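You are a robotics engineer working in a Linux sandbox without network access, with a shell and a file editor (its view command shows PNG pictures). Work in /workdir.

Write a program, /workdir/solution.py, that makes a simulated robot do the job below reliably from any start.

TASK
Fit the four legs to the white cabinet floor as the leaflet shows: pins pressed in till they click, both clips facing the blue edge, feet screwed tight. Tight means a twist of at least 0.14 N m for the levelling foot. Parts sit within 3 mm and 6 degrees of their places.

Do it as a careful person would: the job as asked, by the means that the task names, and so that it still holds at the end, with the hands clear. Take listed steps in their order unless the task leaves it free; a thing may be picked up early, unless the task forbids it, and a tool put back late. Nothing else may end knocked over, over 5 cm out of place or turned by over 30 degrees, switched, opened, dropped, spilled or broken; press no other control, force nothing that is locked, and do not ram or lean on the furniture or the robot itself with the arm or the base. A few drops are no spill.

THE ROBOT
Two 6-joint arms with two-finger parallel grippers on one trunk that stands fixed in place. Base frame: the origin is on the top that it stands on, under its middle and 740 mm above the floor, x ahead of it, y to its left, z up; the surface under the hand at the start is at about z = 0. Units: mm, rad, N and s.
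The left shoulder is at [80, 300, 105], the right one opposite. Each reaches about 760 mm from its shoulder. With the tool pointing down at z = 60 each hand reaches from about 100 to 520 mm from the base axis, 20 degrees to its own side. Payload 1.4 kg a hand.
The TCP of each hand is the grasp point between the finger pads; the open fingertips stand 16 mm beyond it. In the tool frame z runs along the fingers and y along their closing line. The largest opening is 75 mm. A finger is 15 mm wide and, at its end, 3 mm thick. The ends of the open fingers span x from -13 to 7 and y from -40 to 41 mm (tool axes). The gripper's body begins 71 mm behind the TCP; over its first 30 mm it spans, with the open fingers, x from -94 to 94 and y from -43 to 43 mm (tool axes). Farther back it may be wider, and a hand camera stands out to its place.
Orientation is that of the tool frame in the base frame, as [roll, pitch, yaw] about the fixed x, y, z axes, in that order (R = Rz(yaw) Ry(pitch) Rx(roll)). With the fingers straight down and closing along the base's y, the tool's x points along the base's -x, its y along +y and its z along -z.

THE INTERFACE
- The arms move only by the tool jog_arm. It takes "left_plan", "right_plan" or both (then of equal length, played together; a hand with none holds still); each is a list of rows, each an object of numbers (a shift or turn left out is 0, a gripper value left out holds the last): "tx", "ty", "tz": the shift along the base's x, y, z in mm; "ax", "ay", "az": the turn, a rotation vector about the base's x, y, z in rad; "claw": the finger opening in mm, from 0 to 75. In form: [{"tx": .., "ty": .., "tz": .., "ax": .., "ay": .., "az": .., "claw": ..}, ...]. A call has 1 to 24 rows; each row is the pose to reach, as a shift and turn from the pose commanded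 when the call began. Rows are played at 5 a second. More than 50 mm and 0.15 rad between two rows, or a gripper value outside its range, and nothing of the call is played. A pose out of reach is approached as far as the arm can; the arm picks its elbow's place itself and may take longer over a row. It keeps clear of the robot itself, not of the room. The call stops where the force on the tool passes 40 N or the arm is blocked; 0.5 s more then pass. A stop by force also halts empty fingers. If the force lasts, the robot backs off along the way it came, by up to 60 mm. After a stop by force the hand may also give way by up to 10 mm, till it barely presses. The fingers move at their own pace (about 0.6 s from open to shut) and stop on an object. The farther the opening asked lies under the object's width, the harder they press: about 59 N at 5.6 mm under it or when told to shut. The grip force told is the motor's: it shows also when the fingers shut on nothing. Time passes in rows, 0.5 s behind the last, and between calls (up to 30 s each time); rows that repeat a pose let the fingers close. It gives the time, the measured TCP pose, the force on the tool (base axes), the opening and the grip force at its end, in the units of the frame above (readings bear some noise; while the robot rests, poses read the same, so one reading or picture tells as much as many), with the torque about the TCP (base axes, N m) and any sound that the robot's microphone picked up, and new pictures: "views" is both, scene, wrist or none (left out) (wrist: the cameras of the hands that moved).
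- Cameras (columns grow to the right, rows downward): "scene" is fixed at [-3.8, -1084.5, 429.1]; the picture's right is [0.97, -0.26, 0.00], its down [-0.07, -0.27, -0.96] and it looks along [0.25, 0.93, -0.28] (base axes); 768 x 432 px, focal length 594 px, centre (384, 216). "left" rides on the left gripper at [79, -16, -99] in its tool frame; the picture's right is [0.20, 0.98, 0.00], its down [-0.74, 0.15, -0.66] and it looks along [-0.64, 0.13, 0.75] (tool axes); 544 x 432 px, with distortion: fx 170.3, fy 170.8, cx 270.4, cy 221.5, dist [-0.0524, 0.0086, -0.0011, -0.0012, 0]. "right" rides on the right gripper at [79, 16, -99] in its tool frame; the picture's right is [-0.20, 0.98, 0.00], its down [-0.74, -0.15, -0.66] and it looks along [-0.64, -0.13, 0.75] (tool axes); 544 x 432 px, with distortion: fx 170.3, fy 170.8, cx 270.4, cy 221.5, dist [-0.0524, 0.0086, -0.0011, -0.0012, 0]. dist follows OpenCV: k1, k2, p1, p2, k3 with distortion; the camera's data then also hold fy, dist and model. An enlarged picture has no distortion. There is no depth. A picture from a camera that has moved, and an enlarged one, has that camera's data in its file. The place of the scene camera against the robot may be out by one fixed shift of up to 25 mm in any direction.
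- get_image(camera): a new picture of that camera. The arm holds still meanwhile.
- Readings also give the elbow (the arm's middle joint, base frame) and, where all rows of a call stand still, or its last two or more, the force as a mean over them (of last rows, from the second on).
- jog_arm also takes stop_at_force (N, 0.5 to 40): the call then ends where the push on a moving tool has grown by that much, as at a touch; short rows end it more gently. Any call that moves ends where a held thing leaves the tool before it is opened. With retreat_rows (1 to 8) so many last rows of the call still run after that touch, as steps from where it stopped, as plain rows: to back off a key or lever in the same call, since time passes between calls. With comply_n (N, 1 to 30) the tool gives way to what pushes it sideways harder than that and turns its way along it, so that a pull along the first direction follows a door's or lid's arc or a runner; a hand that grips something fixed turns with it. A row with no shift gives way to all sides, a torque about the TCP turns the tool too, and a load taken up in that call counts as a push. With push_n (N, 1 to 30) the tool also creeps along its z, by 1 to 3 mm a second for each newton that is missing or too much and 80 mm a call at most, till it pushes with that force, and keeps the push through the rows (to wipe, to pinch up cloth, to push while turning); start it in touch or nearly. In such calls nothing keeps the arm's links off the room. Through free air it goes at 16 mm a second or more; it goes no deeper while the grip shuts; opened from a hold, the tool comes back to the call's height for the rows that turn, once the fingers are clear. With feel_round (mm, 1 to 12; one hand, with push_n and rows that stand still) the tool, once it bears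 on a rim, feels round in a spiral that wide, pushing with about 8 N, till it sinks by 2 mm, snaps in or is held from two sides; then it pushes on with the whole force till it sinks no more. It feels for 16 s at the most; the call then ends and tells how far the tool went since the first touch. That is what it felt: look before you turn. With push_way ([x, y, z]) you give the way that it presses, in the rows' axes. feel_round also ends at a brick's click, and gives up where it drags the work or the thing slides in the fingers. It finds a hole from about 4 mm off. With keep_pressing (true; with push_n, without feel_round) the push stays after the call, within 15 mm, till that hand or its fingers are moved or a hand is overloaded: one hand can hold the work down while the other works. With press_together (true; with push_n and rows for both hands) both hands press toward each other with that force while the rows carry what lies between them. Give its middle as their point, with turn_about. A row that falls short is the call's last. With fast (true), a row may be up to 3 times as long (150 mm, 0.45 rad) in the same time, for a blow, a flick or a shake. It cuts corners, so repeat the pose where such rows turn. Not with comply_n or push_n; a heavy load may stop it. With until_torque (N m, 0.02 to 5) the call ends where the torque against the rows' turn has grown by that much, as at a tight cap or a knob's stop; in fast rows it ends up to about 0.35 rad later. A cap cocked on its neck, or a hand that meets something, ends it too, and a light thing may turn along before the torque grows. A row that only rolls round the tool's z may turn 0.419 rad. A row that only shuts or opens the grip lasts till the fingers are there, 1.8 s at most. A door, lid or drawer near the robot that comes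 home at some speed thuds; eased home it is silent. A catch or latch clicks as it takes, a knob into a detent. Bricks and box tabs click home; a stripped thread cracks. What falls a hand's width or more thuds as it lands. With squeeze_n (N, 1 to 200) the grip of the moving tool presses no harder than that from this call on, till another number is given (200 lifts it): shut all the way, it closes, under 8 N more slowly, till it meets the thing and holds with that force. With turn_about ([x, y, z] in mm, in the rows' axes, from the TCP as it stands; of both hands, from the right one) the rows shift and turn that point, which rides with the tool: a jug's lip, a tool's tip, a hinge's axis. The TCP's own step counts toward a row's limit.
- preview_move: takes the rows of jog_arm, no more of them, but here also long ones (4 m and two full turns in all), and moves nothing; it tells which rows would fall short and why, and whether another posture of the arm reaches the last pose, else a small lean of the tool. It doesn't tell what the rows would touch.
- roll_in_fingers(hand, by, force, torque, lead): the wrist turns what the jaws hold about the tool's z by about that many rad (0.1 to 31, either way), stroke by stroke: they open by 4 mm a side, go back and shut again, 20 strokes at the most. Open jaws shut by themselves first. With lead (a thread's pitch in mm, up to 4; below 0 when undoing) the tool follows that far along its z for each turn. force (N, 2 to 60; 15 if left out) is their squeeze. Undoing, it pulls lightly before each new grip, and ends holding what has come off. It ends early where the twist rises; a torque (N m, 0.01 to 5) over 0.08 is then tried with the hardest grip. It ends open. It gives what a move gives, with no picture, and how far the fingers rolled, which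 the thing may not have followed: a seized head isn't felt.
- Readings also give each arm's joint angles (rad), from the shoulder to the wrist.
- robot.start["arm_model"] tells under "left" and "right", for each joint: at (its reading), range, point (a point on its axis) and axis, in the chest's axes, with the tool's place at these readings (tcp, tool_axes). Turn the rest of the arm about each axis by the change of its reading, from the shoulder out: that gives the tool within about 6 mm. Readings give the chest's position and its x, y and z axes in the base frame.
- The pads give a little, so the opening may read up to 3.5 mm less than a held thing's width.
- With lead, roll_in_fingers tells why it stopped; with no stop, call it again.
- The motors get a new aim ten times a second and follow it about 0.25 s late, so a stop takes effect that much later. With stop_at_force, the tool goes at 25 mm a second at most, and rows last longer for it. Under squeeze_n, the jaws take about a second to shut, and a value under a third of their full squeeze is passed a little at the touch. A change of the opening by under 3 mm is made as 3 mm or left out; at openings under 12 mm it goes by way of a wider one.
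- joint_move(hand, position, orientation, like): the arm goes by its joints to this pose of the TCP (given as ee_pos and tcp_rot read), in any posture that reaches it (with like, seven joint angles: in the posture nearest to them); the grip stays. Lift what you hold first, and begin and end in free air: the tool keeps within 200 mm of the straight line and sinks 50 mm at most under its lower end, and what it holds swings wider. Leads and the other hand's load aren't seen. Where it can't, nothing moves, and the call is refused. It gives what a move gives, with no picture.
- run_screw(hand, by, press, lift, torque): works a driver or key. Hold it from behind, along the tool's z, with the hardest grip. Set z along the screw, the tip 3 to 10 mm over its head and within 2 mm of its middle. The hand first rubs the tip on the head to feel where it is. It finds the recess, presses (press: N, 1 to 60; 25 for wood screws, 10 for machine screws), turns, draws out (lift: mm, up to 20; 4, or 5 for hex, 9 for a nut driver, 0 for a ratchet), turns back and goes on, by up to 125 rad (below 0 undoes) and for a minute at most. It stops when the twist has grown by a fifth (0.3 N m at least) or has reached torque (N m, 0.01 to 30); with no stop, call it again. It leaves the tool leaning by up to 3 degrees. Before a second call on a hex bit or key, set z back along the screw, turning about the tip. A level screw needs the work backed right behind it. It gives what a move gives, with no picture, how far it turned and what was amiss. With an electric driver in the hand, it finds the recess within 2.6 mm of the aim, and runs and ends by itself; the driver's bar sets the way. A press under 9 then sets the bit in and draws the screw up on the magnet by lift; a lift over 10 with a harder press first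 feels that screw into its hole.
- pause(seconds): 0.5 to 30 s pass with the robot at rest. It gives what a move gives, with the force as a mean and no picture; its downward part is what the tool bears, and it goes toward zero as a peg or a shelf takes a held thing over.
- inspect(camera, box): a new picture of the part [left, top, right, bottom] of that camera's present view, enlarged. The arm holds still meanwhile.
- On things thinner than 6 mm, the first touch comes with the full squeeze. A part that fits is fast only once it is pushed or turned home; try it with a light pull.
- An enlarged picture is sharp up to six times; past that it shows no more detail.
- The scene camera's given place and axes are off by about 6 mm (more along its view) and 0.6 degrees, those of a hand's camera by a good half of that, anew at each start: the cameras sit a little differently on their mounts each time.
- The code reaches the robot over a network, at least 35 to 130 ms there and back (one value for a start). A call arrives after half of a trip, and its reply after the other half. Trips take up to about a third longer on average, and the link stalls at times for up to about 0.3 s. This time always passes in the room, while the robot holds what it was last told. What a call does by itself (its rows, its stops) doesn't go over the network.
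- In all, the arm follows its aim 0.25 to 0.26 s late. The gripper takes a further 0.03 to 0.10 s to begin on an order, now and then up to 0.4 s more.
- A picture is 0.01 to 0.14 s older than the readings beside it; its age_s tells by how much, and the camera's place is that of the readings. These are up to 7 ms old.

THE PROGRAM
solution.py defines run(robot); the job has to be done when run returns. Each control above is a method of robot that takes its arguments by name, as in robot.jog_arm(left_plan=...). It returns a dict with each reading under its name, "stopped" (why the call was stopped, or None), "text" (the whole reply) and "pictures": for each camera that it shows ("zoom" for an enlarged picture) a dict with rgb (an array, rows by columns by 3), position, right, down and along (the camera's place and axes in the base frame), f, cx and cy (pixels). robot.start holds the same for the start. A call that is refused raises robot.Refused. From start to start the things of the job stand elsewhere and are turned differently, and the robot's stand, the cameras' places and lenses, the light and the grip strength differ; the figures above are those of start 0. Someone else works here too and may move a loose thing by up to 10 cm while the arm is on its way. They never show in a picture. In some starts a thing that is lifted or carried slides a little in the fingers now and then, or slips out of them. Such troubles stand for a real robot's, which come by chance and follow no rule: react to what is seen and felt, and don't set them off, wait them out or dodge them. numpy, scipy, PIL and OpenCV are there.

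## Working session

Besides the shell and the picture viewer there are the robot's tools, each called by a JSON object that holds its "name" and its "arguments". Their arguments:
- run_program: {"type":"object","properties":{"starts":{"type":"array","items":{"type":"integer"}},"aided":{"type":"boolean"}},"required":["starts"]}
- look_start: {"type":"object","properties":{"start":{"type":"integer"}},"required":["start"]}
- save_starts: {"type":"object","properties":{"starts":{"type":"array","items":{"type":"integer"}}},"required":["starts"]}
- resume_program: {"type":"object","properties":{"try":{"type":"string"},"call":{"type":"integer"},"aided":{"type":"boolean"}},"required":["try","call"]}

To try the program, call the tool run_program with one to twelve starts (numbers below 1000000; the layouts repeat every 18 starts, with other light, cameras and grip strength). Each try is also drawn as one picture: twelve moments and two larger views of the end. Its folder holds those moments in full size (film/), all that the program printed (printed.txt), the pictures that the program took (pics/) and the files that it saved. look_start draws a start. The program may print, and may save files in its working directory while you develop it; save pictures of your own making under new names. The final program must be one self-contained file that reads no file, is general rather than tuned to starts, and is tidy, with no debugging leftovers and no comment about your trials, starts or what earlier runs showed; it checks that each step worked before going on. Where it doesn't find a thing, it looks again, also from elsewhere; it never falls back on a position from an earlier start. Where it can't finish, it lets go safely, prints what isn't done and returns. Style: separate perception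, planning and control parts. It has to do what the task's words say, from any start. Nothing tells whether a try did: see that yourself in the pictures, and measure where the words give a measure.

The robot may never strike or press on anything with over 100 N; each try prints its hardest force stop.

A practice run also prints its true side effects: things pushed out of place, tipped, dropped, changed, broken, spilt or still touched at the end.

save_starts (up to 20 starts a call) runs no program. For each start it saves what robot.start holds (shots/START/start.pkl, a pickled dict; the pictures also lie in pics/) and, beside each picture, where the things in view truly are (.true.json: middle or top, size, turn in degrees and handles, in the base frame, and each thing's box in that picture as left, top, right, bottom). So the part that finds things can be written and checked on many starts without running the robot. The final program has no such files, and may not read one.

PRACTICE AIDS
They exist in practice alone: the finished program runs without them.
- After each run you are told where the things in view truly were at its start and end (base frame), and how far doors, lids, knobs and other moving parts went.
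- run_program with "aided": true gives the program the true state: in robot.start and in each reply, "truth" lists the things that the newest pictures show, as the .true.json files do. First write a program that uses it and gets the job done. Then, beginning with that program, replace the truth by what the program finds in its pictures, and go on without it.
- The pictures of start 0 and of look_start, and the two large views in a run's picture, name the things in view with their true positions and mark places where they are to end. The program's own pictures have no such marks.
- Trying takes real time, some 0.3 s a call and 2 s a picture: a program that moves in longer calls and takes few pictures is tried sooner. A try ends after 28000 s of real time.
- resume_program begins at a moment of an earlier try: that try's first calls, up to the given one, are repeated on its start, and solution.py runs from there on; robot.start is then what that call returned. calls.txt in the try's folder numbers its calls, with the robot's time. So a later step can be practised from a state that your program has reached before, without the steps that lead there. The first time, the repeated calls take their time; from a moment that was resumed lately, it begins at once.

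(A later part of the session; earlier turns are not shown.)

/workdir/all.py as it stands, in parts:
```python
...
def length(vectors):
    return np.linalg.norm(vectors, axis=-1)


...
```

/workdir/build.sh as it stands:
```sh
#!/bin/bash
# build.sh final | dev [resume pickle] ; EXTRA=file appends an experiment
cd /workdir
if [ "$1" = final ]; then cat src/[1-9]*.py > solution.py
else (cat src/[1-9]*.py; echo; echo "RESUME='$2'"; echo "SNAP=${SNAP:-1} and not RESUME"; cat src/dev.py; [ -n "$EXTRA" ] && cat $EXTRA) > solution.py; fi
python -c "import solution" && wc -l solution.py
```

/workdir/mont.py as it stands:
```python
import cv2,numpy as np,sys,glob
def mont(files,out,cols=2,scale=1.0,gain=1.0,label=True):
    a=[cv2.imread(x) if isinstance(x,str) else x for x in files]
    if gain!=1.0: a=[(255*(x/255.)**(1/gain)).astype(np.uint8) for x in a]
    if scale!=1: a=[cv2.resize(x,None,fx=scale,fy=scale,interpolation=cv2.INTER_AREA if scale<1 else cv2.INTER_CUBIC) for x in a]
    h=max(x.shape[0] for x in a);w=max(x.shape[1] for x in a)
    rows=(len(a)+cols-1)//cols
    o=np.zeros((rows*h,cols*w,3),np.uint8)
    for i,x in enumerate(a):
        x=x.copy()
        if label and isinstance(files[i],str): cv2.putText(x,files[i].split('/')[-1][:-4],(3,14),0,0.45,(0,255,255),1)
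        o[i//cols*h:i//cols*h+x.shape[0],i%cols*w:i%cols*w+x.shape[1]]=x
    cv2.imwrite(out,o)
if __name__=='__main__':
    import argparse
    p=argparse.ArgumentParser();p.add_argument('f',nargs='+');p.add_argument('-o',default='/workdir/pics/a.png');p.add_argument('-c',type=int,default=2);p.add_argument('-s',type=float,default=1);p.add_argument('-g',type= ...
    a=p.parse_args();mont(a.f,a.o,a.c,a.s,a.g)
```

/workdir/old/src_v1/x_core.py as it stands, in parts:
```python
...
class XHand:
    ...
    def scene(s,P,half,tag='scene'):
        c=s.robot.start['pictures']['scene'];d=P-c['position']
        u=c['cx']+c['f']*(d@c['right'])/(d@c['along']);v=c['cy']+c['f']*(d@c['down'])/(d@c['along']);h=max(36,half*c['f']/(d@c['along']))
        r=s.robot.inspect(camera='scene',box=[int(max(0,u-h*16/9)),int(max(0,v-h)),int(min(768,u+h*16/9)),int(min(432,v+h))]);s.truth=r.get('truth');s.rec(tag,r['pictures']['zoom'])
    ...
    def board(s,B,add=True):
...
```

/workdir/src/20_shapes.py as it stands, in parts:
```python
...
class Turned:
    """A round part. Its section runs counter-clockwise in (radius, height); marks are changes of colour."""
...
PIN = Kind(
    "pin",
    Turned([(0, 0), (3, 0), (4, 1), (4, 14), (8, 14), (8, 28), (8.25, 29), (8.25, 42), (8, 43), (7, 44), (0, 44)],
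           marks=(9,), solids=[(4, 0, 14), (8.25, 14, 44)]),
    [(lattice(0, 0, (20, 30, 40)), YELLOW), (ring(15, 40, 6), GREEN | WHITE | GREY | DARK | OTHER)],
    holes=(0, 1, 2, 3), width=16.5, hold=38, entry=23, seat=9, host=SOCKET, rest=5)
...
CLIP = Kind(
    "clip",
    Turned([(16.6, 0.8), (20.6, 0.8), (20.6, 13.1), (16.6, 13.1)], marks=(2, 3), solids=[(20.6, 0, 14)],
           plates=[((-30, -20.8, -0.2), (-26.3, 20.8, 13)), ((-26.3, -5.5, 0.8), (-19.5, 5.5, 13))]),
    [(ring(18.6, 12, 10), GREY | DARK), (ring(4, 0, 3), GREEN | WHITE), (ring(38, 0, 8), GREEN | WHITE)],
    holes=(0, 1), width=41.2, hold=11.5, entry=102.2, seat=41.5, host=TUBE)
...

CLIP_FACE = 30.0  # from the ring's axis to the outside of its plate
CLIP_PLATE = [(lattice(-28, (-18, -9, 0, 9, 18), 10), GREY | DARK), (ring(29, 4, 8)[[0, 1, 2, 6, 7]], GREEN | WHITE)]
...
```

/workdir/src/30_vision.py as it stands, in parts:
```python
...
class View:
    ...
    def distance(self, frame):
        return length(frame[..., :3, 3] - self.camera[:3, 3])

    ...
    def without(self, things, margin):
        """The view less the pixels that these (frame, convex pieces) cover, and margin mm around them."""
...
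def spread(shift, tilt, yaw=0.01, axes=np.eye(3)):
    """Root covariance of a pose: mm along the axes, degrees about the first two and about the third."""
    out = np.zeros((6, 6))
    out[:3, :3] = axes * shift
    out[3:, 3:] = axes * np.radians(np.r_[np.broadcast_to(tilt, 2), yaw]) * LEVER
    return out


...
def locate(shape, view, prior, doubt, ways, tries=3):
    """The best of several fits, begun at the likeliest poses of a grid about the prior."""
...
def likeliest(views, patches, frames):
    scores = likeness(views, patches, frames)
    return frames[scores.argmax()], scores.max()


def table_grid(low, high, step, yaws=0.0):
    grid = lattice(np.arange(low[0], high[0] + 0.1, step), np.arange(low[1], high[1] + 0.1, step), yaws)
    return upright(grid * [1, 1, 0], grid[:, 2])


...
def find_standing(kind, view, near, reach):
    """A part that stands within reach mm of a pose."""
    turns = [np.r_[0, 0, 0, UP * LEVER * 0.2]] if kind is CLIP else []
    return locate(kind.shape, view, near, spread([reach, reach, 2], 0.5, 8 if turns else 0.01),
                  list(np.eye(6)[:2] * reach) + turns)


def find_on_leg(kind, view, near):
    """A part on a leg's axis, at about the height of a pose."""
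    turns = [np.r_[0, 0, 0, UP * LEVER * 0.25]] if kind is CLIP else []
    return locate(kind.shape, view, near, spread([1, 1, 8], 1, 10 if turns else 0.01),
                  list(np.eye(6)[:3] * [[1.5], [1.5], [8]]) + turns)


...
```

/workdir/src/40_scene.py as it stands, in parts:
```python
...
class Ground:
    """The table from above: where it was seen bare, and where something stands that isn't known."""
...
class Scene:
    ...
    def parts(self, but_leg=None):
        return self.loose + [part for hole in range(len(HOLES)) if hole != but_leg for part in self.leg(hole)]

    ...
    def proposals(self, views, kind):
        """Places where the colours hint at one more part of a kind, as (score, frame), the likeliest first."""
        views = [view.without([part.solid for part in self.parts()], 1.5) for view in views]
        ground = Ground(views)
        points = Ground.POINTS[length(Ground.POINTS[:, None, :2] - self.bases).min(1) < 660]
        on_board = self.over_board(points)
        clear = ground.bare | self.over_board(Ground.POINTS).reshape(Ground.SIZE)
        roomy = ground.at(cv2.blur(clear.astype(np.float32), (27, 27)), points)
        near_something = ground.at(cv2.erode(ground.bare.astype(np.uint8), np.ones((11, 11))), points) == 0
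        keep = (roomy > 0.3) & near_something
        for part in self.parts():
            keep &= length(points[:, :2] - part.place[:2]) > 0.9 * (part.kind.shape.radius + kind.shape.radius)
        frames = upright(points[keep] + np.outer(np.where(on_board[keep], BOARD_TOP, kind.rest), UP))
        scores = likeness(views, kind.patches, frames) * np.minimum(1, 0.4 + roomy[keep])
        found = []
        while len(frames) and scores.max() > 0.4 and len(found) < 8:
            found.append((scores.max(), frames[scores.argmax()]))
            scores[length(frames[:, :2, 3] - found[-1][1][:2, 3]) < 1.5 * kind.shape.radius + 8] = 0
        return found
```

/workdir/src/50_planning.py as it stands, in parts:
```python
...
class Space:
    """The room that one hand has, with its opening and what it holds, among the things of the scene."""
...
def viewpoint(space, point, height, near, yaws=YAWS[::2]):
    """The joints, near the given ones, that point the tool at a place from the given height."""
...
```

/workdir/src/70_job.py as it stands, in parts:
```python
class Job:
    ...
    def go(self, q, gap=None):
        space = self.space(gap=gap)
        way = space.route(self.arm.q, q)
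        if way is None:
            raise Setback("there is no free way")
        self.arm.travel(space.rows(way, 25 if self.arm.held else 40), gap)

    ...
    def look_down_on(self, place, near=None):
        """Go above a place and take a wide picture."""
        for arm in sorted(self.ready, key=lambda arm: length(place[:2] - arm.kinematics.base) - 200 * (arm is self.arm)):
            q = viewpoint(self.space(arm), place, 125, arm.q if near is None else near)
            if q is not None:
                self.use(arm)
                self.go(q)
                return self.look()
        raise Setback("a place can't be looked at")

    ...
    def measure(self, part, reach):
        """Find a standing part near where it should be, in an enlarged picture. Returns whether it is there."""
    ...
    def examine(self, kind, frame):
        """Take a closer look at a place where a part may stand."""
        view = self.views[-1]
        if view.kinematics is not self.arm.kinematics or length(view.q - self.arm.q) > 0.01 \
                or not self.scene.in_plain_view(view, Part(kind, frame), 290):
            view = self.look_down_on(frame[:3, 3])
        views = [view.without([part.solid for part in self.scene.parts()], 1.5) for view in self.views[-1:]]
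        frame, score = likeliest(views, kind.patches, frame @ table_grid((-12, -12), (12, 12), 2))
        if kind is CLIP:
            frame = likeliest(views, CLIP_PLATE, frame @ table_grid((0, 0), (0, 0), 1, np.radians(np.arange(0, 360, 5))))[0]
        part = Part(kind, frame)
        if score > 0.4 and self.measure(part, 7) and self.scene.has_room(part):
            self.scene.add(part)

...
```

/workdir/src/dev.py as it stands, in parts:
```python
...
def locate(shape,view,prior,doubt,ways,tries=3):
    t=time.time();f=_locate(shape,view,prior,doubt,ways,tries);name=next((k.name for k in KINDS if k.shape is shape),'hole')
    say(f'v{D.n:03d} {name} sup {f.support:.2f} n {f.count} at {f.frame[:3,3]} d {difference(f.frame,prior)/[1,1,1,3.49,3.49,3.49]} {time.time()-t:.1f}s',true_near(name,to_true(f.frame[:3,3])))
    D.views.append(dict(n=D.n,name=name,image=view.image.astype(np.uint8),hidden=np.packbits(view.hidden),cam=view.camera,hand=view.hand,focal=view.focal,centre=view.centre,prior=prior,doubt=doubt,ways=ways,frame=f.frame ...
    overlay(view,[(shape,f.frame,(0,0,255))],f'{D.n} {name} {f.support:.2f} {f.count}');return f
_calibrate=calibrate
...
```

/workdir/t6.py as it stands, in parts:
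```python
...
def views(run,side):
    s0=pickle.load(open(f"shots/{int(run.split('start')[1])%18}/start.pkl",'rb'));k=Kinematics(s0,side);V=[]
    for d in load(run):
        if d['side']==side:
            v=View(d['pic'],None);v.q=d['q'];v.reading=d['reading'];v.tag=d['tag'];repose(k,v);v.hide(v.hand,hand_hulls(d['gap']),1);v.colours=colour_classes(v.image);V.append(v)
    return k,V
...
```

```bash
cd /workdir
cut -c1-200 runs/021_start10/out.txt | grep -v '^ *~' | head -150; ls runs/021_start10 | head -80 | tr '\n' ' '
```

```text
survey  [c0 t0 r0]
 calibrate left [ 0.8  1.6  0.  -0.8] [c2 t6 r8]
  v000 wide [194.8 434.9 199.9]y45
  calibrate 1 [285.2 362.5   0. ]y5 misfit 0.1
  v001 wide [ 58.8 490.7 202.6]y90
  v002 wide [249.5 297.  196.4]y0
  calibrate 2 [284.9 365.7   0. ]y4 misfit 1.5
  v003 wide [195.9 166.  199.4]y-45
  calibrate 3 [285.5 366.    0. ]y4 misfit 1.4
  v004 wide [256.2 406.6 139.6]y29
  calibrate 4 [284.9 366.9   0. ]y4 misfit 1.5
  v005 wide [244.7 395.6 120.9]y98
  calibrate 5 [285.7 365.4   0. ]y4 misfit 1.5
  v006 wide [246.5 395.2 119.5]y-43
  calibrate 6 [285.4 366.6   0. ]y4 misfit 1.7
  v007 wide [284.9 367.1 130.9]y16
  calibrate 7 [285.4 366.5   0. ]y4 misfit 1.9
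  v008 wide [224.2 467.1 125.5]y45
  calibrate 8 [285.2 366.5   0. ]y4 misfit 1.8
next_step  [c22 t36 r50]
 take_stock  [c22 t36 r50]
  proposals tube 0.89@368,632 0.80@352,540 0.72@412,556 0.66@388,660 0.64@664,-36 0.63@296,176 0.63@292,100 0.62@424,636 0.8s
  examine tube [368. 632.   0.]y0 [c22 t36 r51]
   look_down_on [368. 632.   0.] [c22 t36 r51]
    v009 wide [333.1 601.  126.3]y40
   v010 tube sup 0.71 n 257.3350830078125 at [369.1 633.7   0.5] d [ 1.1  1.7  0.5 -0.   0.1 -0. ] 0.2s tube:[385, 632] z[0, 80] t0 y-101
  examine tube [352. 540.   0.]y0 [c25 t39 r55]
   v011 tube sup 0.65 n 255.10520935058594 at [353.2 542.7   0.8] d [ 1.2  0.7  0.8  0.1  0.1 -0. ] 0.2s tube:[370, 541] z[0, 80] t0 y-92
  examine tube [412. 556.   0.]y0 [c26 t39 r56]
   look_down_on [412. 556.   0.] [c26 t39 r56]
    v012 wide [368.7 541.4 124.5]y20
   v013 tube sup 0.19 n 58.378387451171875 at [405.7 550.5  -0. ] d [-4.3  6.5 -0.  -0.2  0.2  0. ] 0.1s tube:[429, 556] z[0, 80] t0 y-71
  examine tube [388. 660.   0.]y0 [c29 t42 r59]
   look_down_on [388. 660.   0.] [c29 t42 r59]
    v014 wide [352.1 631.8 126.3]y40
  examine tube [664. -36.   0.]y0 [c31 t44 r63]
   look_down_on [664. -36.   0.] [c31 t44 r63]
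    SETBACK a place can't be looked at
  examine tube [296. 176.   0.]y0 [c31 t44 r63]
   look_down_on [296. 176.   0.] [c31 t44 r63]
    v015 wide [295.5 175.2 123.4]y0
   v016 tube sup 0.15 n 58.54469680786133 at [306.5 160.4  -0.5] d [ 4.5 -3.6 -0.5 -0.2  0.2 -0. ] 0.2s tube:[370, 541] z[0, 80] t0 y-92
  examine tube [292. 100.   0.]y0 [c34 t48 r68]
   v017 tube sup 0.16 n 61.558189392089844 at [309.9  86.5   0.3] d [ 5.9 -3.5  0.3  0.4 -0.6  0. ] 0.2s tube:[370, 541] z[0, 80] t0 y-92
  examine tube [424. 636.   0.]y0 [c35 t48 r68]
   look_down_on [424. 636.   0.] [c35 t48 r68]
    v018 wide [402.7 599.1 124. ]y60
   v019 tube sup 0.77 n 277.0722961425781 at [429.2 641.5   0.5] d [1.2 1.5 0.5 0.  0.1 0. ] 0.2s tube:[445, 639] z[0, 80] t0 y-89
  proposals socket 0.83@84,460 0.79@188,564 0.76@660,-104 0.76@104,604 0.76@268,556 0.73@48,-208 0.73@404,568 0.58@664,88 1.7s
  examine socket [ 84. 460.   0.]y0 [c38 t52 r75]
   look_down_on [ 84. 460.   0.] [c38 t52 r75]
    v020 wide [ 82.  459.  124.4]y60
   v021 socket sup 0.67 n 451.31854248046875 at [ 84.1 459.4  -0.5] d [ 0.1  1.4 -0.5  0.3  0.1 -0. ] 0.2s socket:[100, 457] z[0, 35] t0 y-73
  examine socket [188. 564.   0.]y0 [c41 t57 r84]
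   look_down_on [188. 564.   0.] [c41 t57 r84]
    v022 wide [177.2 545.7 124.4]y60
   v023 socket sup 0.70 n 465.212890625 at [190.3 567.1  -0.1] d [ 2.3  3.1 -0.1  0.1  0.   0. ] 0.3s socket:[205, 565] z[0, 35] t0 y-105
  examine socket [ 660. -104.    0.]y0 [c44 t59 r88]
   look_down_on [ 660. -104.    0.] [c44 t59 r88]
    SETBACK a place can't be looked at
  examine socket [104. 604.   0.]y0 [c44 t59 r88]
   v024 socket sup 0.67 n 429.04266357421875 at [102.9 610.5   0. ] d [ 0.9  2.5  0.   0.1 -0.  -0. ] 0.2s socket:[118, 608] z[0, 35] t0 y-86
  examine socket [268. 556.   0.]y0 [c45 t59 r90]
   look_down_on [268. 556.   0.] [c45 t59 r90]
    v025 wide [249.1 542.  125.4]y40
   v026 socket sup 0.65 n 437.3243408203125 at [267.3 558.8  -0.3] d [-0.7  0.8 -0.3 -0.   0.1  0. ] 0.3s socket:[283, 557] z[0, 35] t0 y-81
  proposals foot 0.63@332,68 0.62@664,-40 0.61@324,160 0.59@400,160 0.58@488,116 0.56@608,-116 0.54@108,-576 0.51@660,-92 2.0s
  examine foot [332.  68.   0.]y0 [c48 t62 r96]
   look_down_on [332.  68.   0.] [c48 t62 r96]
    v027 wide [333.   65.4 128.3]y40
   v028 foot sup 0.85 n 171.50546264648438 at [334.3  65.1   1.7] d [ 0.3 -0.9  1.7 -0.6  0.1  0. ] 0.2s foot:[351, 65] z[0, 39] t0 y-102
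  examine foot [664. -40.   0.]y0 [c51 t68 r106]
   look_down_on [664. -40.   0.] [c51 t68 r106]
    SETBACK a place can't be looked at
  examine foot [324. 160.   0.]y0 [c51 t68 r106]
   look_down_on [324. 160.   0.] [c51 t68 r106]
    v029 wide [325.  161.5 123.5]y0
   v030 foot sup 0.78 n 157.77548217773438 at [326.8 161.    1.4] d [-1.2 -1.   1.4 -0.3  0.  -0. ] 0.2s foot:[342, 160] z[0, 39] t0 y-101
  examine foot [400. 160.   0.]y0 [c54 t70 r111]
   v031 foot sup 0.79 n 170.27047729492188 at [404.5 158.7   1.5] d [ 2.5  0.7  1.5 -0.2 -0.4  0. ] 0.3s foot:[342, 160] z[0, 39] t0 y-101
  examine foot [488. 116.   0.]y0 [c55 t70 r112]
   look_down_on [488. 116.   0.] [c55 t70 r112]
    v032 wide [446.8 130.1 126.6]y-20
   v033 foot sup 0.77 n 167.60520935058594 at [491.1 114.8   1.5] d [ 5.1 -3.2  1.5 -0.3 -0.2  0. ] 0.3s foot:[351, 65] z[0, 39] t0 y-102
  proposals pin 0.90@180,184 0.89@184,140 0.89@180,48 0.87@172,96 0.64@180,24 0.55@172,160 0.55@188,80 0.54@176,4 1.6s
  examine pin [180. 184.   5.]y0 [c58 t73 r117]
   look_down_on [180. 184.   5.] [c58 t73 r117]
    v034 wide [178.1 185.4 125.8]y-40
   v035 pin sup 0.22 n 41.424556732177734 at [177.2 184.9   4.3] d [ 7.2 -1.1 -0.7 -0.1 -0.   0. ] 0.2s pin:[195, 184] z[5, 49] t0 y-90
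  examine pin [184. 140.   5.]y0 [c61 t78 r122]
   v036 pin sup 0.58 n 112.40507507324219 at [177.8 138.3   5.6] d [ 5.8 -1.7  0.6 -0.4  0.1 -0. ] 0.2s pin:[195, 138] z[5, 49] t0 y-90
  examine pin [180.  48.   5.]y0 [c62 t78 r123]
   look_down_on [180.  48.   5.] [c62 t78 r123]
    v037 wide [180.4  46.3 123.5]y-20
   v038 pin sup 0.27 n 50.74950408935547 at [178.3  46.1   3.7] d [ 8.3  0.1 -1.3 -0.2 -0.1 -0. ] 0.2s pin:[195, 92] z[5, 49] t0 y-90
  examine pin [172.  96.   5.]y0 [c65 t80 r128]
   v039 pin sup 0.59 n 113.78781127929688 at [178.1  91.7   7. ] d [ 6.1  3.7  2.  -0.5 -0.1 -0. ] 0.3s pin:[195, 92] z[5, 49] t0 y-90
  examine pin [180.  24.   5.]y0 [c66 t80 r129]
  examine pin [172. 160.   5.]y0 [c66 t80 r129]
   look_down_on [172. 160.   5.] [c66 t80 r129]
    v040 wide [171.4 161.1 125.5]y-40
  examine pin [188.  80.   5.]y0 [c68 t83 r132]
   look_down_on [188.  80.   5.] [c68 t83 r132]
    v041 wide [188.   79.8 123.7]y-20
  examine pin [176.   4.   5.]y0 [c70 t85 r134]
  proposals clip 0.83@52,-204 0.81@548,-672 0.76@124,-676 0.76@508,-688 0.75@252,52 0.74@680,96 0.74@388,556 0.73@676,-68 2.6s
  examine clip [  52. -204.    0.]y0 [c70 t85 r137]
   look_down_on [  52. -204.    0.] [c70 t85 r137]
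    v042 wide [ 126.8 -143.4  125.4]y-140
   v043 clip sup 0.07 n 20.475746154785156 at [  38.4 -207.2    0.9] d [-5.6 -5.2  0.9  0.2 -0.1 -0.3] 0.5s clip:[259, 52] z[0, 14] t0 y-93
  examine clip [ 548. -672.    0.]y0 [c74 t94 r147]
   look_down_on [ 548. -672.    0.] [c74 t94 r147]
    SETBACK a place can't be looked at
  examine clip [ 124. -676.    0.]y0 [c74 t94 r147]
   look_down_on [ 124. -676.    0.] [c74 t94 r147]
    SETBACK a place can't be looked at
  examine clip [ 508. -688.    0.]y0 [c74 t94 r147]
   look_down_on [ 508. -688.    0.] [c74 t94 r147]
    SETBACK a place can't be looked at
  examine clip [252.  52.   0.]y0 [c74 t94 r147]
   look_down_on [252.  52.   0.] [c74 t94 r147]
    v044 wide [250.1  55.8 125.2]y-100
   v045 clip sup 0.74 n 222.6064453125 at [248.8  53.    1.3] d [ 2.8 -1.   1.3 -0.2 -0.1 -8.1] 0.4s clip:[259, 52] z[0, 14] t0 y-93
  examine clip [680.  96.   0.]y0 [c77 t98 r154]
   look_down_on [680.  96.   0.] [c77 t98 r154]
    v046 wide [566.2  95.8 151.9]y0
  examine clip [388. 556.   0.]y0 [c79 t103 r164]
   look_down_on [388. 556.   0.] [c79 t103 r164]
    v047 wide [375.4 537.1 123.6]y60
   v048 clip sup 0.08 n 21.781171798706055 at [394.5 562.3   0.3] d [ 0.5  2.3  0.3 -0.  -0.  10.4] 0.5s clip:[264, 143] z[0, 14] t0 y-88
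  examine clip [676. -68.   0.]y0 [c83 t110 r173]
   look_down_on [676. -68.   0.] [c83 t110 r173]
    SETBACK a place can't be looked at
  look_down_on [255.2 596.5   0. ] [c83 t110 r174]
   v049 wide [254.6 596.8 124.9]y60
  proposals tube 0.81@412,556 0.73@516,-640 0.68@484,-640 0.67@4,-488 0.65@544,-660 0.64@-100,-288 0.63@24,-460 0.60@536,-692 3.5s
  examine tube [412. 556.   0.]y0 [c85 t113 r181]
   look_down_on [412. 556.   0.] [c85 t113 r181]
    v050 wide [391.  548.1 125.2]y20
   v051 tube sup 0.73 n 266.5350646972656 at [414.3 556.6   0.1] d [2.3 0.6 0.1 0.1 0.1 0. ] 0.3s tube:[429, 556] z[0, 80] t0 y-71
  proposals pin 0.94@176,184 0.91@172,48 0.49@180,28 0.46@248,-220 0.44@248,-364 0.40@264,-584 2.7s
  examine pin [176. 184.   5.]y0 [c88 t119 r192]
   look_down_on [176. 184.   5.] [c88 t119 r192]
    v052 wide [173.2 185.6 123.7]y0
   v053 pin sup 0.57 n 108.4796142578125 at [179.  183.6   5. ] d [ 7.   3.6  0.  -0.4  0.2 -0. ] 0.2s pin:[195, 184] z[5, 49] t0 y-90
  examine pin [172.  48.   5.]y0 [c91 t125 r202]
   v054 pin sup 0.63 n 129.2494659423828 at [178.7  45.7   7.2] d [-5.3 -2.3  2.2 -0.7  0.1 -0. ] 0.2s pin:[195, 92] z[5, 49] t0 y-90
  proposals clip 0.82@128,-684 0.81@548,-672 0.80@52,-204 0.76@508,-688 0.72@256,144 0.70@84,228 0.70@-108,540 0.70@460,544 4.2s
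  examine clip [ 128. -684.    0.]y0 [c92 t125 r207]
   look_down_on [ 128. -684.    0.] [c92 t125 r207]
calls.txt film film.png job0022.pkl job0107.pkl moves.pkl out.txt pics printed.txt solution.py v000.jpg v001.jpg v002.jpg v003.jpg v004.jpg v005.jpg v006.jpg v007.jpg v008.jpg v009.jpg v010.jpg v011.jpg v012.jpg v013.jpg v014.jpg v015.jpg v016.jpg v017.jpg v018.jpg v019.jpg v020.jpg v021.jpg v022.jpg v023.jpg v024.jpg v025.jpg v026.jpg v027.jpg v028.jpg v029.jpg v030.jpg v031.jpg v032.jpg v033.jpg v034.jpg v035.jpg v036.jpg v037.jpg v038.jpg v039.jpg v040.jpg v041.jpg v042.jpg v043.jpg v044.jpg v045.jpg v046.jpg v047.jpg v048.jpg v049.jpg v050.jpg v051.jpg v052.jpg v053.jpg v054.jpg v055.jpg v056.jpg v057.jpg v058.jpg v059.jpg v060.jpg views.pkl 
```

```bash
cd /workdir && cut -c1-200 runs/021_start10/out.txt | sed -n '/^ choose/,$p' | head -40; grep '~' runs/021_start10/out.txt | cut -c1-150| head -30; cat > sv.py <<'E'
import sys,glob
from mont import mont
run=glob.glob(f'/workdir/runs/{sys.argv[1]}*')[0];ns=[]
for a in sys.argv[2].split(','):
    ns+=list(range(int(a.split('-')[0]),int(a.split('-')[-1])+1))
import os
mont([f for f in [f'{run}/v{n:03d}.jpg' for n in ns] if os.path.exists(f)],'/workdir/pics/a.png',int(sys.argv[3]) if len(sys.argv)>3 else 3,float(sys.argv[4]) if len(sys.argv)>4 else .8,label=False)
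E
python sv.py 021 9,12,13,34,35,36,44,45,46
```

```text
 choose socket 2 [c99 t141 r226]
  -> (left socket@[102.9 610.5   0. ] lean0q0)
 pick left socket@[102.9 610.5   0. ] lean0q0 [c99 t141 r226]
  look_down_on [102.9 610.5   0. ] [-1.4  0.4  1.7  1.   1.6 -0. ] [c99 t141 r226]
   ~19 [103.1 608.1 126. ]y80 miss [ 0.2 -2.   1.   0.   0.2 -0.1] push 0.0 F [ 0.2 -0.8  0.4] Tz -0.02 gap 75.1   
   v059 wide [103.1 608.1 126. ]y80
  check_surroundings view [c102 t152 r238]
  ~2 [103.9 609.5  70.4]y80 miss [ 1.1 -0.7 -0.7  0.   0.2 -0.1] push 0.0 F [-0.5 -0.3  0.5] Tz 0.02 gap 60.9   
  v060 socket sup 0.65 n 429.6724853515625 at [101.8 610.5   0.9] d [-1.1 -0.   0.9  0.2  0.2 -0. ] 0.2s socket:[118, 608] z[0, 35] t0 y-86
  ~4 [101.6 610.2  36.1]y80 miss [-0.2  0.  -0.9 -0.1  0.1 -0. ] push 0.0 F [0.1 0.7 0.8] Tz 0.03 gap 60.9   
  fingers 0 -> 42.2 56.0N  
  ~4 [102.2 611.1  58.3]y80 miss [ 0.4  0.9 -0.7 -0.2 -0.2 -0. ] push 0.0 F [-0.4 -0.9 -1.2] Tz -0.01 gap 42.2 load z 23.1  
 fit 2 [c107 t158 r248]
  enter 2 [c107 t158 r248]
   SETBACK the socket can't be brought to its place
next_step  [c107 t158 r248]
 fit 2 [c107 t158 r248]
  enter 2 [c107 t158 r248]
   SETBACK the socket can't be brought to its place
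next_step  [c107 t158 r248]
 fit 2 [c107 t158 r248]
  enter 2 [c107 t158 r248]
   SETBACK the socket can't be brought to its place
next_step  [c107 t158 r248]
 fit 2 [c107 t158 r248]
  enter 2 [c107 t158 r248]
   SETBACK the socket can't be brought to its place
next_step  [c107 t158 r248]
 fit 2 [c107 t158 r249]
  enter 2 [c107 t158 r249]
   SETBACK the socket can't be brought to its place
next_step  [c107 t158 r249]
 fit 2 [c107 t158 r249]
  enter 2 [c107 t158 r249]
   SETBACK the socket can't be brought to its place
next_step  [c107 t158 r249]
 fit 2 [c107 t158 r249]
  enter 2 [c107 t158 r249]
   SETBACK the socket can't be brought to its place
next_step  [c107 t158 r249]
 ~11 [203.7 422.3 198.7]y40 miss [-1.9  0.1 -1.3  0.3  0.  -0.3] push 0.0 F [0.8 0.4 0.7] Tz 0.02 gap 75.1   
 ~11 [ 204.8 -421.3  198.6]y-40 miss [-0.8  0.7 -1.3 -0.2  0.3 -0.5] push 0.0 F [ 0.3  1.  -1.5] Tz 0.02 gap 75.1   
  ~1 [ 206.  -421.3  199.5]y-40 miss [ 0.4  0.7 -0.5  0.2 -0.1  0.3] push 0.0 F [-0.1  1.1 -0.9] Tz 0.0 gap 75.1   
  ~1 [194.8 434.9 199.9]y45 miss [ 0.4  0.5 -0.1 -0.2  0.1  0.2] push 0.0 F [-1.1 -2.6 -2.9] Tz 0.01 gap 75.1   
  ~7 [ 58.8 490.7 202.6]y90 miss [-1.3  0.9  2.6  0.8 -0.  -0.3] push 0.0 F [0.2 0.8 0.6] Tz -0.01 gap 75.1   
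  ~13 [249.5 297.  196.4]y0 miss [-0.2 -3.1 -3.6 -0.1  1.5  0. ] push 0.0 F [-1.   0.2 -1.3] Tz -0.01 gap 75.1   
  ~7 [195.9 166.  199.4]y-45 miss [ 1.6  0.  -0.5 -0.6 -0.1  0.2] push 0.0 F [-0.4  0.8 -1.8] Tz 0.03 gap 75.1   
  ~11 [256.2 406.6 139.6]y29 miss [ 1.   0.7 -0.4  0.4  0.1  0.1] push 0.0 F [ 0.3  0.3 -0.3] Tz -0.02 gap 75.1   
  ~4 [244.7 395.6 120.9]y98 miss [ 0.1 -1.2  0.8 -0.3  0.2 -0.1] push 0.0 F [ 1.2  0.1 -2. ] Tz -0.03 gap 75.1   
  ~9 [246.5 395.2 119.5]y-43 miss [ 1.1 -0.1 -0.5 -0.7 -0.2 -0.2] push 0.0 F [0.  0.1 0.5] Tz 0.02 gap 75.1   
  ~6 [284.9 367.1 130.9]y16 miss [-0.2  0.5  1.  -0.2  0.3 -0.1] push 0.0 F [0.6 0.9 0.8] Tz -0.02 gap 75.1   
  ~8 [224.2 467.1 125.5]y45 miss [-0.9  0.8  0.5  0.4  0.3 -0. ] push 0.0 F [-1.7 -1.3 -0.5] Tz -0.03 gap 75.1   
    ~5 [333.1 601.  126.3]y40 miss [ 0.2 -1.5  1.4 -0.1 -0.2  0.2] push 0.0 F [-1.5 -1.8 -0.4] Tz 0.01 gap 75.1   
    ~2 [368.7 541.4 124.5]y20 miss [-0.3  1.2 -0.4 -0.3 -0.1 -0. ] push 0.0 F [4.6 4.1 3.4] Tz 0.09 gap 75.1   
    ~4 [352.1 631.8 126.3]y40 miss [-0.8  1.3  1.4  0.1  0.2 -0. ] push 0.0 F [-1.6 -1.7 -1.2] Tz 0.03 gap 75.1   
    ~13 [295.5 175.2 123.4]y0 miss [-0.3 -0.9 -1.7  0.1 -0.1  0.1] push 0.0 F [ 1.3 -1.   0.5] Tz -0.02 gap 75.1   
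    ~12 [402.7 599.1 124. ]y60 miss [ 1.7  2.7 -1.   0.3 -0.3 -0.2] push 0.0 F [-6.5 -4.9 -4. ] Tz -0.01 gap 75.1   
    ~12 [ 82.  459.  124.4]y60 miss [-1.9 -0.7 -0.6 -0.2  0.4 -0.3] push 0.0 F [1.2 1.7 0.3] Tz 0.04 gap 75.1   
    ~4 [177.2 545.7 124.4]y60 miss [ 0.4  1.1 -0.5 -0.2 -0.3  0.2] push 0.0 F [0.6 0.5 0.5] Tz -0.02 gap 75.1   
    ~3 [249.1 542.  125.4]y40 miss [-1.8  0.4  0.4 -0.1 -0.1  0.2] push 0.0 F [-0.7 -0.9  0.9] Tz 0.08 gap 75.1   
    ~14 [333.   65.4 128.3]y40 miss [ 1.3 -2.8  3.3 -0.1 -0.  -0.2] push 0.0 F [ 0.7 -0.1  0.6] Tz 0.01 gap 75.1   
    ~4 [325.  161.5 123.5]y0 miss [ 1.3  1.4 -1.5  0.6  0.2  0.2] push 0.0 F [ 1.6 -0.1 -0.3] Tz -0.01 gap 75.1   
    ~4 [446.8 130.1 126.6]y-20 miss [ 1.8 -1.6  1.7 -0.  -0.2  0. ] push 0.0 F [-1.9  0.5 -1.1] Tz 0.03 gap 75.1   
    ~9 [178.1 185.4 125.8]y-40 miss [-1.7  1.2  0.8 -0.2  0.3 -0.2] push 0.0 F [-0.1 -0.3  0.7] Tz 0.03 gap 75.1   
    ~6 [180.4  46.3 123.5]y-20 miss [ 0.5 -2.  -1.6 -0.3 -0.1 -0. ] push 0.0 F [-1.3  0.4 -0.3] Tz -0.02 gap 75.1   
    ~5 [171.4 161.1 125.5]y-40 miss [-0.4  0.9  0.5  0.6  0.2  0.2] push 0.0 F [ 0.1 -0.6  0.5] Tz 0.03 gap 75.1   
    ~4 [188.   79.8 123.7]y-20 miss [ 0.2 -0.5 -1.4 -0.1  0.1  0. ] push 0.0 F [-0.9  1.4 -0.8] Tz -0.02 gap 75.1   
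    ~11 [ 126.8 -143.4  125.4]y-140 miss [ 0.1 -2.4  0.5 -0.5 -0.  -0.2] push 0.0 F [ 0.5 -2.3  0.8] Tz 0.02 gap 75.1   
    ~8 [250.1  55.8 125.2]y-100 miss [-1.7  3.5  0.2  0.3  0.3  0.3] push 0.0 F [ 0.4 -2.2  1. ] Tz 0.01 gap 75.1   
    ~10 [566.2  95.8 151.9]y0 miss [ 3.6 -0.3  2.  -0.1 -0.6  0.2] push 0.0 F [-2.8  0.9 -2.3] Tz -0.05 gap 75.1   
```

View /workdir/pics/a.png

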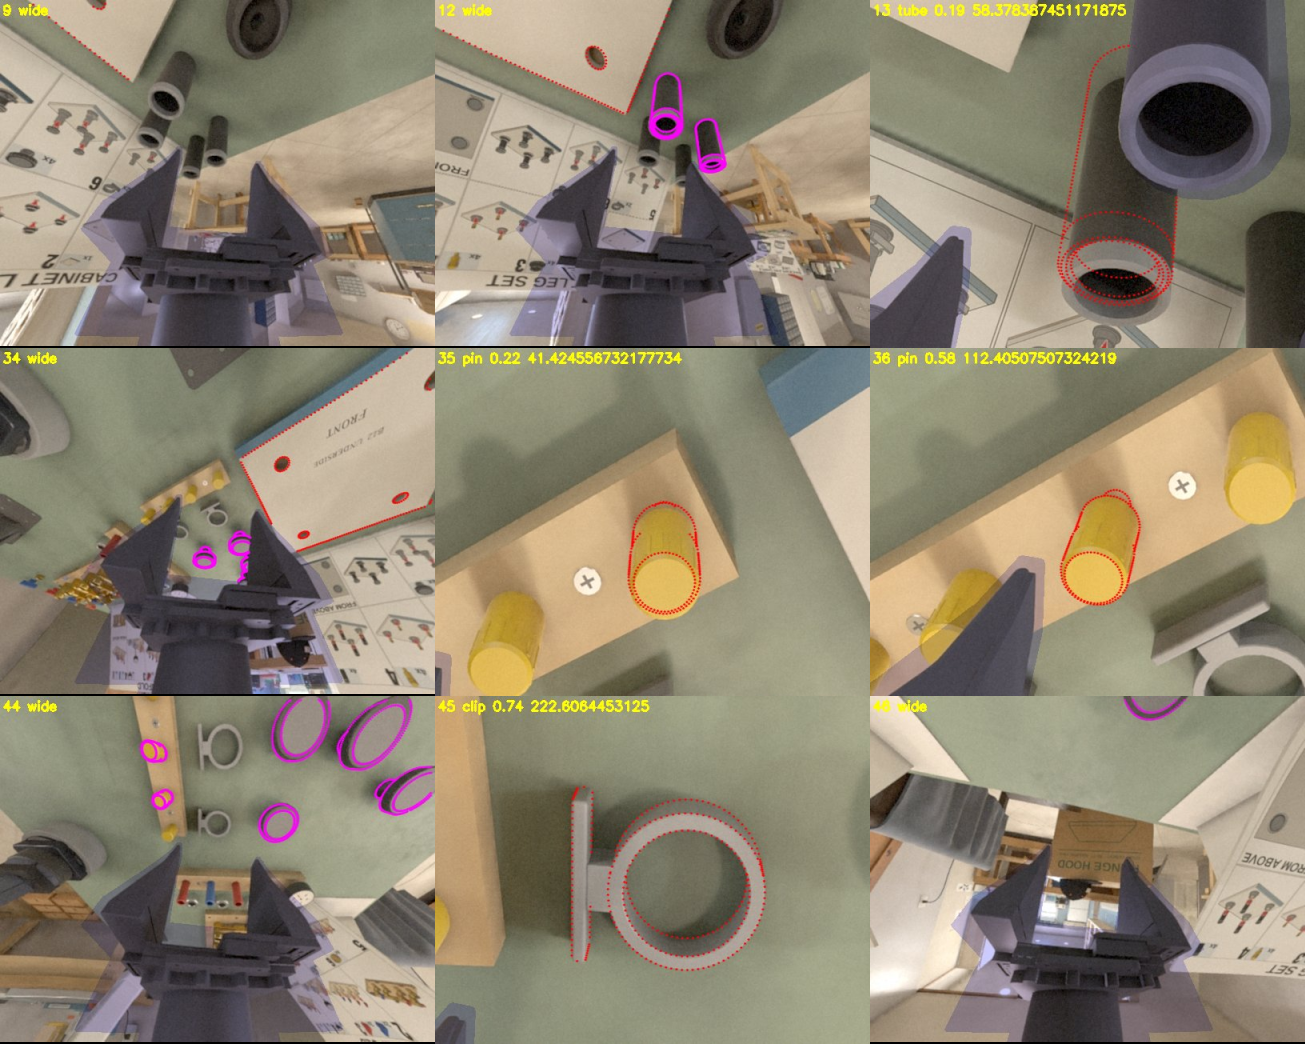

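```bash
cd /workdir && cat > ed.py <<'E'
import glob
def sub(n,a,b,cnt=1):
    f=glob.glob(f'/workdir/src/{n}*.py')[0];s=open(f).read();assert a in s,(f,a);assert cnt!=1 or s.count(a)==1,('many',a);open(f,'w').write(s.replace(a,b))
def method(n,name,new):
    """replace a def (any indent) by new text"""
    import re
    f=glob.glob(f'/workdir/src/{n}*.py')[0];L=open(f).read().split('\n')
    i=[k for k,l in enumerate(L) if re.match(rf'\s*def {name}\(',l)];assert len(i)==1,(name,i);i=i[0];ind=len(L[i])-len(L[i].lstrip());j=i+1
    while j<len(L) and (not L[j].strip() or len(L[j])-len(L[j].lstrip())>ind): j+=1
    while not L[j-1].strip(): j-=1
    L[i:j]=new.strip('\n').split('\n') if new else [];open(f,'w').write('\n'.join(L))
E
python - <<'E'
from ed import *
sub('20','''CLIP_FACE = 30.0''','''PIN_HEAD = Turned([(0, 15)] + [(8, 15)] + PIN.shape.section[5:].tolist(), marks=(5,))  # what shows of it in a hole
CLIP_FACE = 30.0''')
sub('30','''    return locate(kind.shape, view, near, spread([reach, reach, 2], 0.5, 8 if turns else 0.01),
                  list(np.eye(6)[:2] * reach) + turns)''','''    return locate(PIN_HEAD if kind is PIN else kind.shape, view, near,
                  spread([reach, reach, 1.5], 0.5, 8 if turns else 0.01), list(np.eye(6)[:2] * reach) + turns)''')
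sub('30','''    return locate(kind.shape, view, near, spread([1, 1, 8], 1, 10 if turns else 0.01),''','''    return locate(PIN_HEAD if kind is PIN else kind.shape, view, near, spread([1, 1, 8], 1, 10 if turns else 0.01),''')
sub('40','''length(Ground.POINTS[:, None, :2] - self.bases).min(1) < 660]''','''length(Ground.POINTS - self.board[:3, 3]) < 470]''')
sub('40','''np.minimum(1, 0.4 + roomy[keep])
''','''np.minimum(1, 0.4 + roomy[keep])
        scores -= np.maximum(0, length(points[keep] - self.board[:3, 3]) - 330) / 700
''')
method('70','space','''
    def space(self, arm=None, gap=None, **what):
        arm = arm or self.arm
        other = self.arms[arm is self.arms[0]]
        return Space(self.scene, arm.kinematics, other.kinematics, gap or arm.gap, **what)
''')
sub('70','''        space = self.space(gap=gap)
''','''        space = self.space(gap=gap, held=self.arm.held)
''')
sub('70','viewpoint(self.space(arm), place','viewpoint(self.space(arm, held=arm.held), place')
sub('70','''        views = [view.without([part.solid for part in self.scene.parts()], 1.5) for view in self.views[-1:]]
        frame, score = likeliest(views, kind.patches, frame @ table_grid((-12, -12), (12, 12), 2))
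        if kind is CLIP:
            frame = likeliest(views, CLIP_PLATE,''','''        views = [view.without([part.solid for part in self.scene.parts()], 1.5)
                 for view in [view] + sorted(self.views, key=lambda view: view.distance(frame))[:5]]
        frame, score = likeliest(views, kind.patches, frame @ table_grid((-10, -10), (10, 10), 2))
        if kind is CLIP:
            frame = likeliest(views[:1], CLIP_PLATE,''')
sub('70','score > 0.4 and self.measure(part, 7)','score > 0.4 and self.measure(part, 9)')
sub('dev',"n {f.count} at","n {f.count:.0f} at");sub('dev',"{f.support:.2f} {f.count}'","{f.support:.2f} {f.count:.0f}'");sub('dev',"if k.shape is shape),'hole')","if k.shape is shape),'pin' if shape is PIN_HEAD else 'hole')")
E
./build.sh dev
```

```text
1757 solution.py
```

{"name": "run_program", "arguments": {"starts": [10], "aided": true}}

```text
start 10: the program ran to its end; ended at 132 s after 113 calls; force stops 0; side effects: leg socket1 is still touched; picture: runs/022_start10/film.png
truly, at the start (base frame, mm): cabinet floor middle [300.0, 365.0, 9.0], turned -86.0 degrees; leg socket middle [100.0, 457.0, 18.0], turned -73.0 degrees; leg tube middle [370.0, 541.0, 40.0], turned -92.0 degrees; toe kick clip middle [264.0, 143.0, 7.0], turned -88.0 degrees; leg socket middle [118.0, 608.0, 18.0], turned -86.0 degrees; leg tube middle [385.0, 632.0, 40.0], turned -101.0 degrees; toe kick clip middle [259.0, 52.0, 7.0], turned -93.0 degrees; leg socket middle [205.0, 565.0, 18.0], turned -105.0 degrees; leg tube middle [429.0, 556.0, 40.0], turned -71.0 degrees; leg socket middle [283.0, 557.0, 18.0], turned -81.0 degrees; leg tube middle [445.0, 639.0, 40.0], turned -89.0 degrees; locking pin middle [195.0, 184.0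, 27.0], turned -90.0 degrees; levelling foot middle [342.0, 160.0, 19.0], turned -101.0 degrees; locking pin middle [195.0, 138.0, 27.0], turned -90.0 degrees; levelling foot middle [351.0, 65.0, 19.0], turned -102.0 degrees; locking pin middle [195.0, 92.0, 27.0], turned -90.0 degrees
truly, at the end (base frame, mm): cabinet floor middle [300.0, 365.0, 9.0], turned -86.0 degrees; leg socket middle [100.0, 457.0, 18.0], turned -73.0 degrees; leg tube middle [370.0, 541.0, 40.0], turned -92.0 degrees; toe kick clip middle [264.0, 143.0, 7.0], turned -88.0 degrees; leg socket middle [419.0, 284.0, 49.0], turned -172.0 degrees; leg tube middle [385.0, 632.0, 40.0], turned -101.0 degrees; toe kick clip middle [259.0, 52.0, 7.0], turned -93.0 degrees; leg socket middle [205.0, 565.0, 18.0], turned -105.0 degrees; leg tube middle [429.0, 556.0, 40.0], turned -71.0 degrees; leg socket middle [283.0, 557.0, 18.0], turned -81.0 degrees; leg tube middle [445.0, 639.0, 40.0], turned -89.0 degrees; locking pin middle [195.0, 184.0, 27.0], turned -90.0 degrees; levelling foot middle [342.0, 160.0, 19.0], turned -101.0 degrees; locking pin middle [195.0, 138.0, 27.0], turned -90.0 degrees; levelling foot middle [351.0, 65.0, 19.0], turned -102.0 degrees; locking pin middle [195.0, 92.0, 27.0], turned -90.0 degrees
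Setback: the place for the socket was not seen
Setback: the place for the socket was not seen
Setback: the place for the socket was not seen
Setback: the place for the socket was not seen
Setback: the place for the socket was not seen
Setback: the place for the socket was not seen
Setback: the place for the socket was not seen
Setback: the place for the socket was not seen
Setback: the place for the socket was not seen
Setback: the place for the socket was not seen
Setback: the place for the socket was not seen
Setback: the place for the socket was not seen
Setback: the place for the socket was not seen
Setback: the place for the socket was not seen
Setback: the place for the socket was not seen
Not done: the place for the socket was not seen
```

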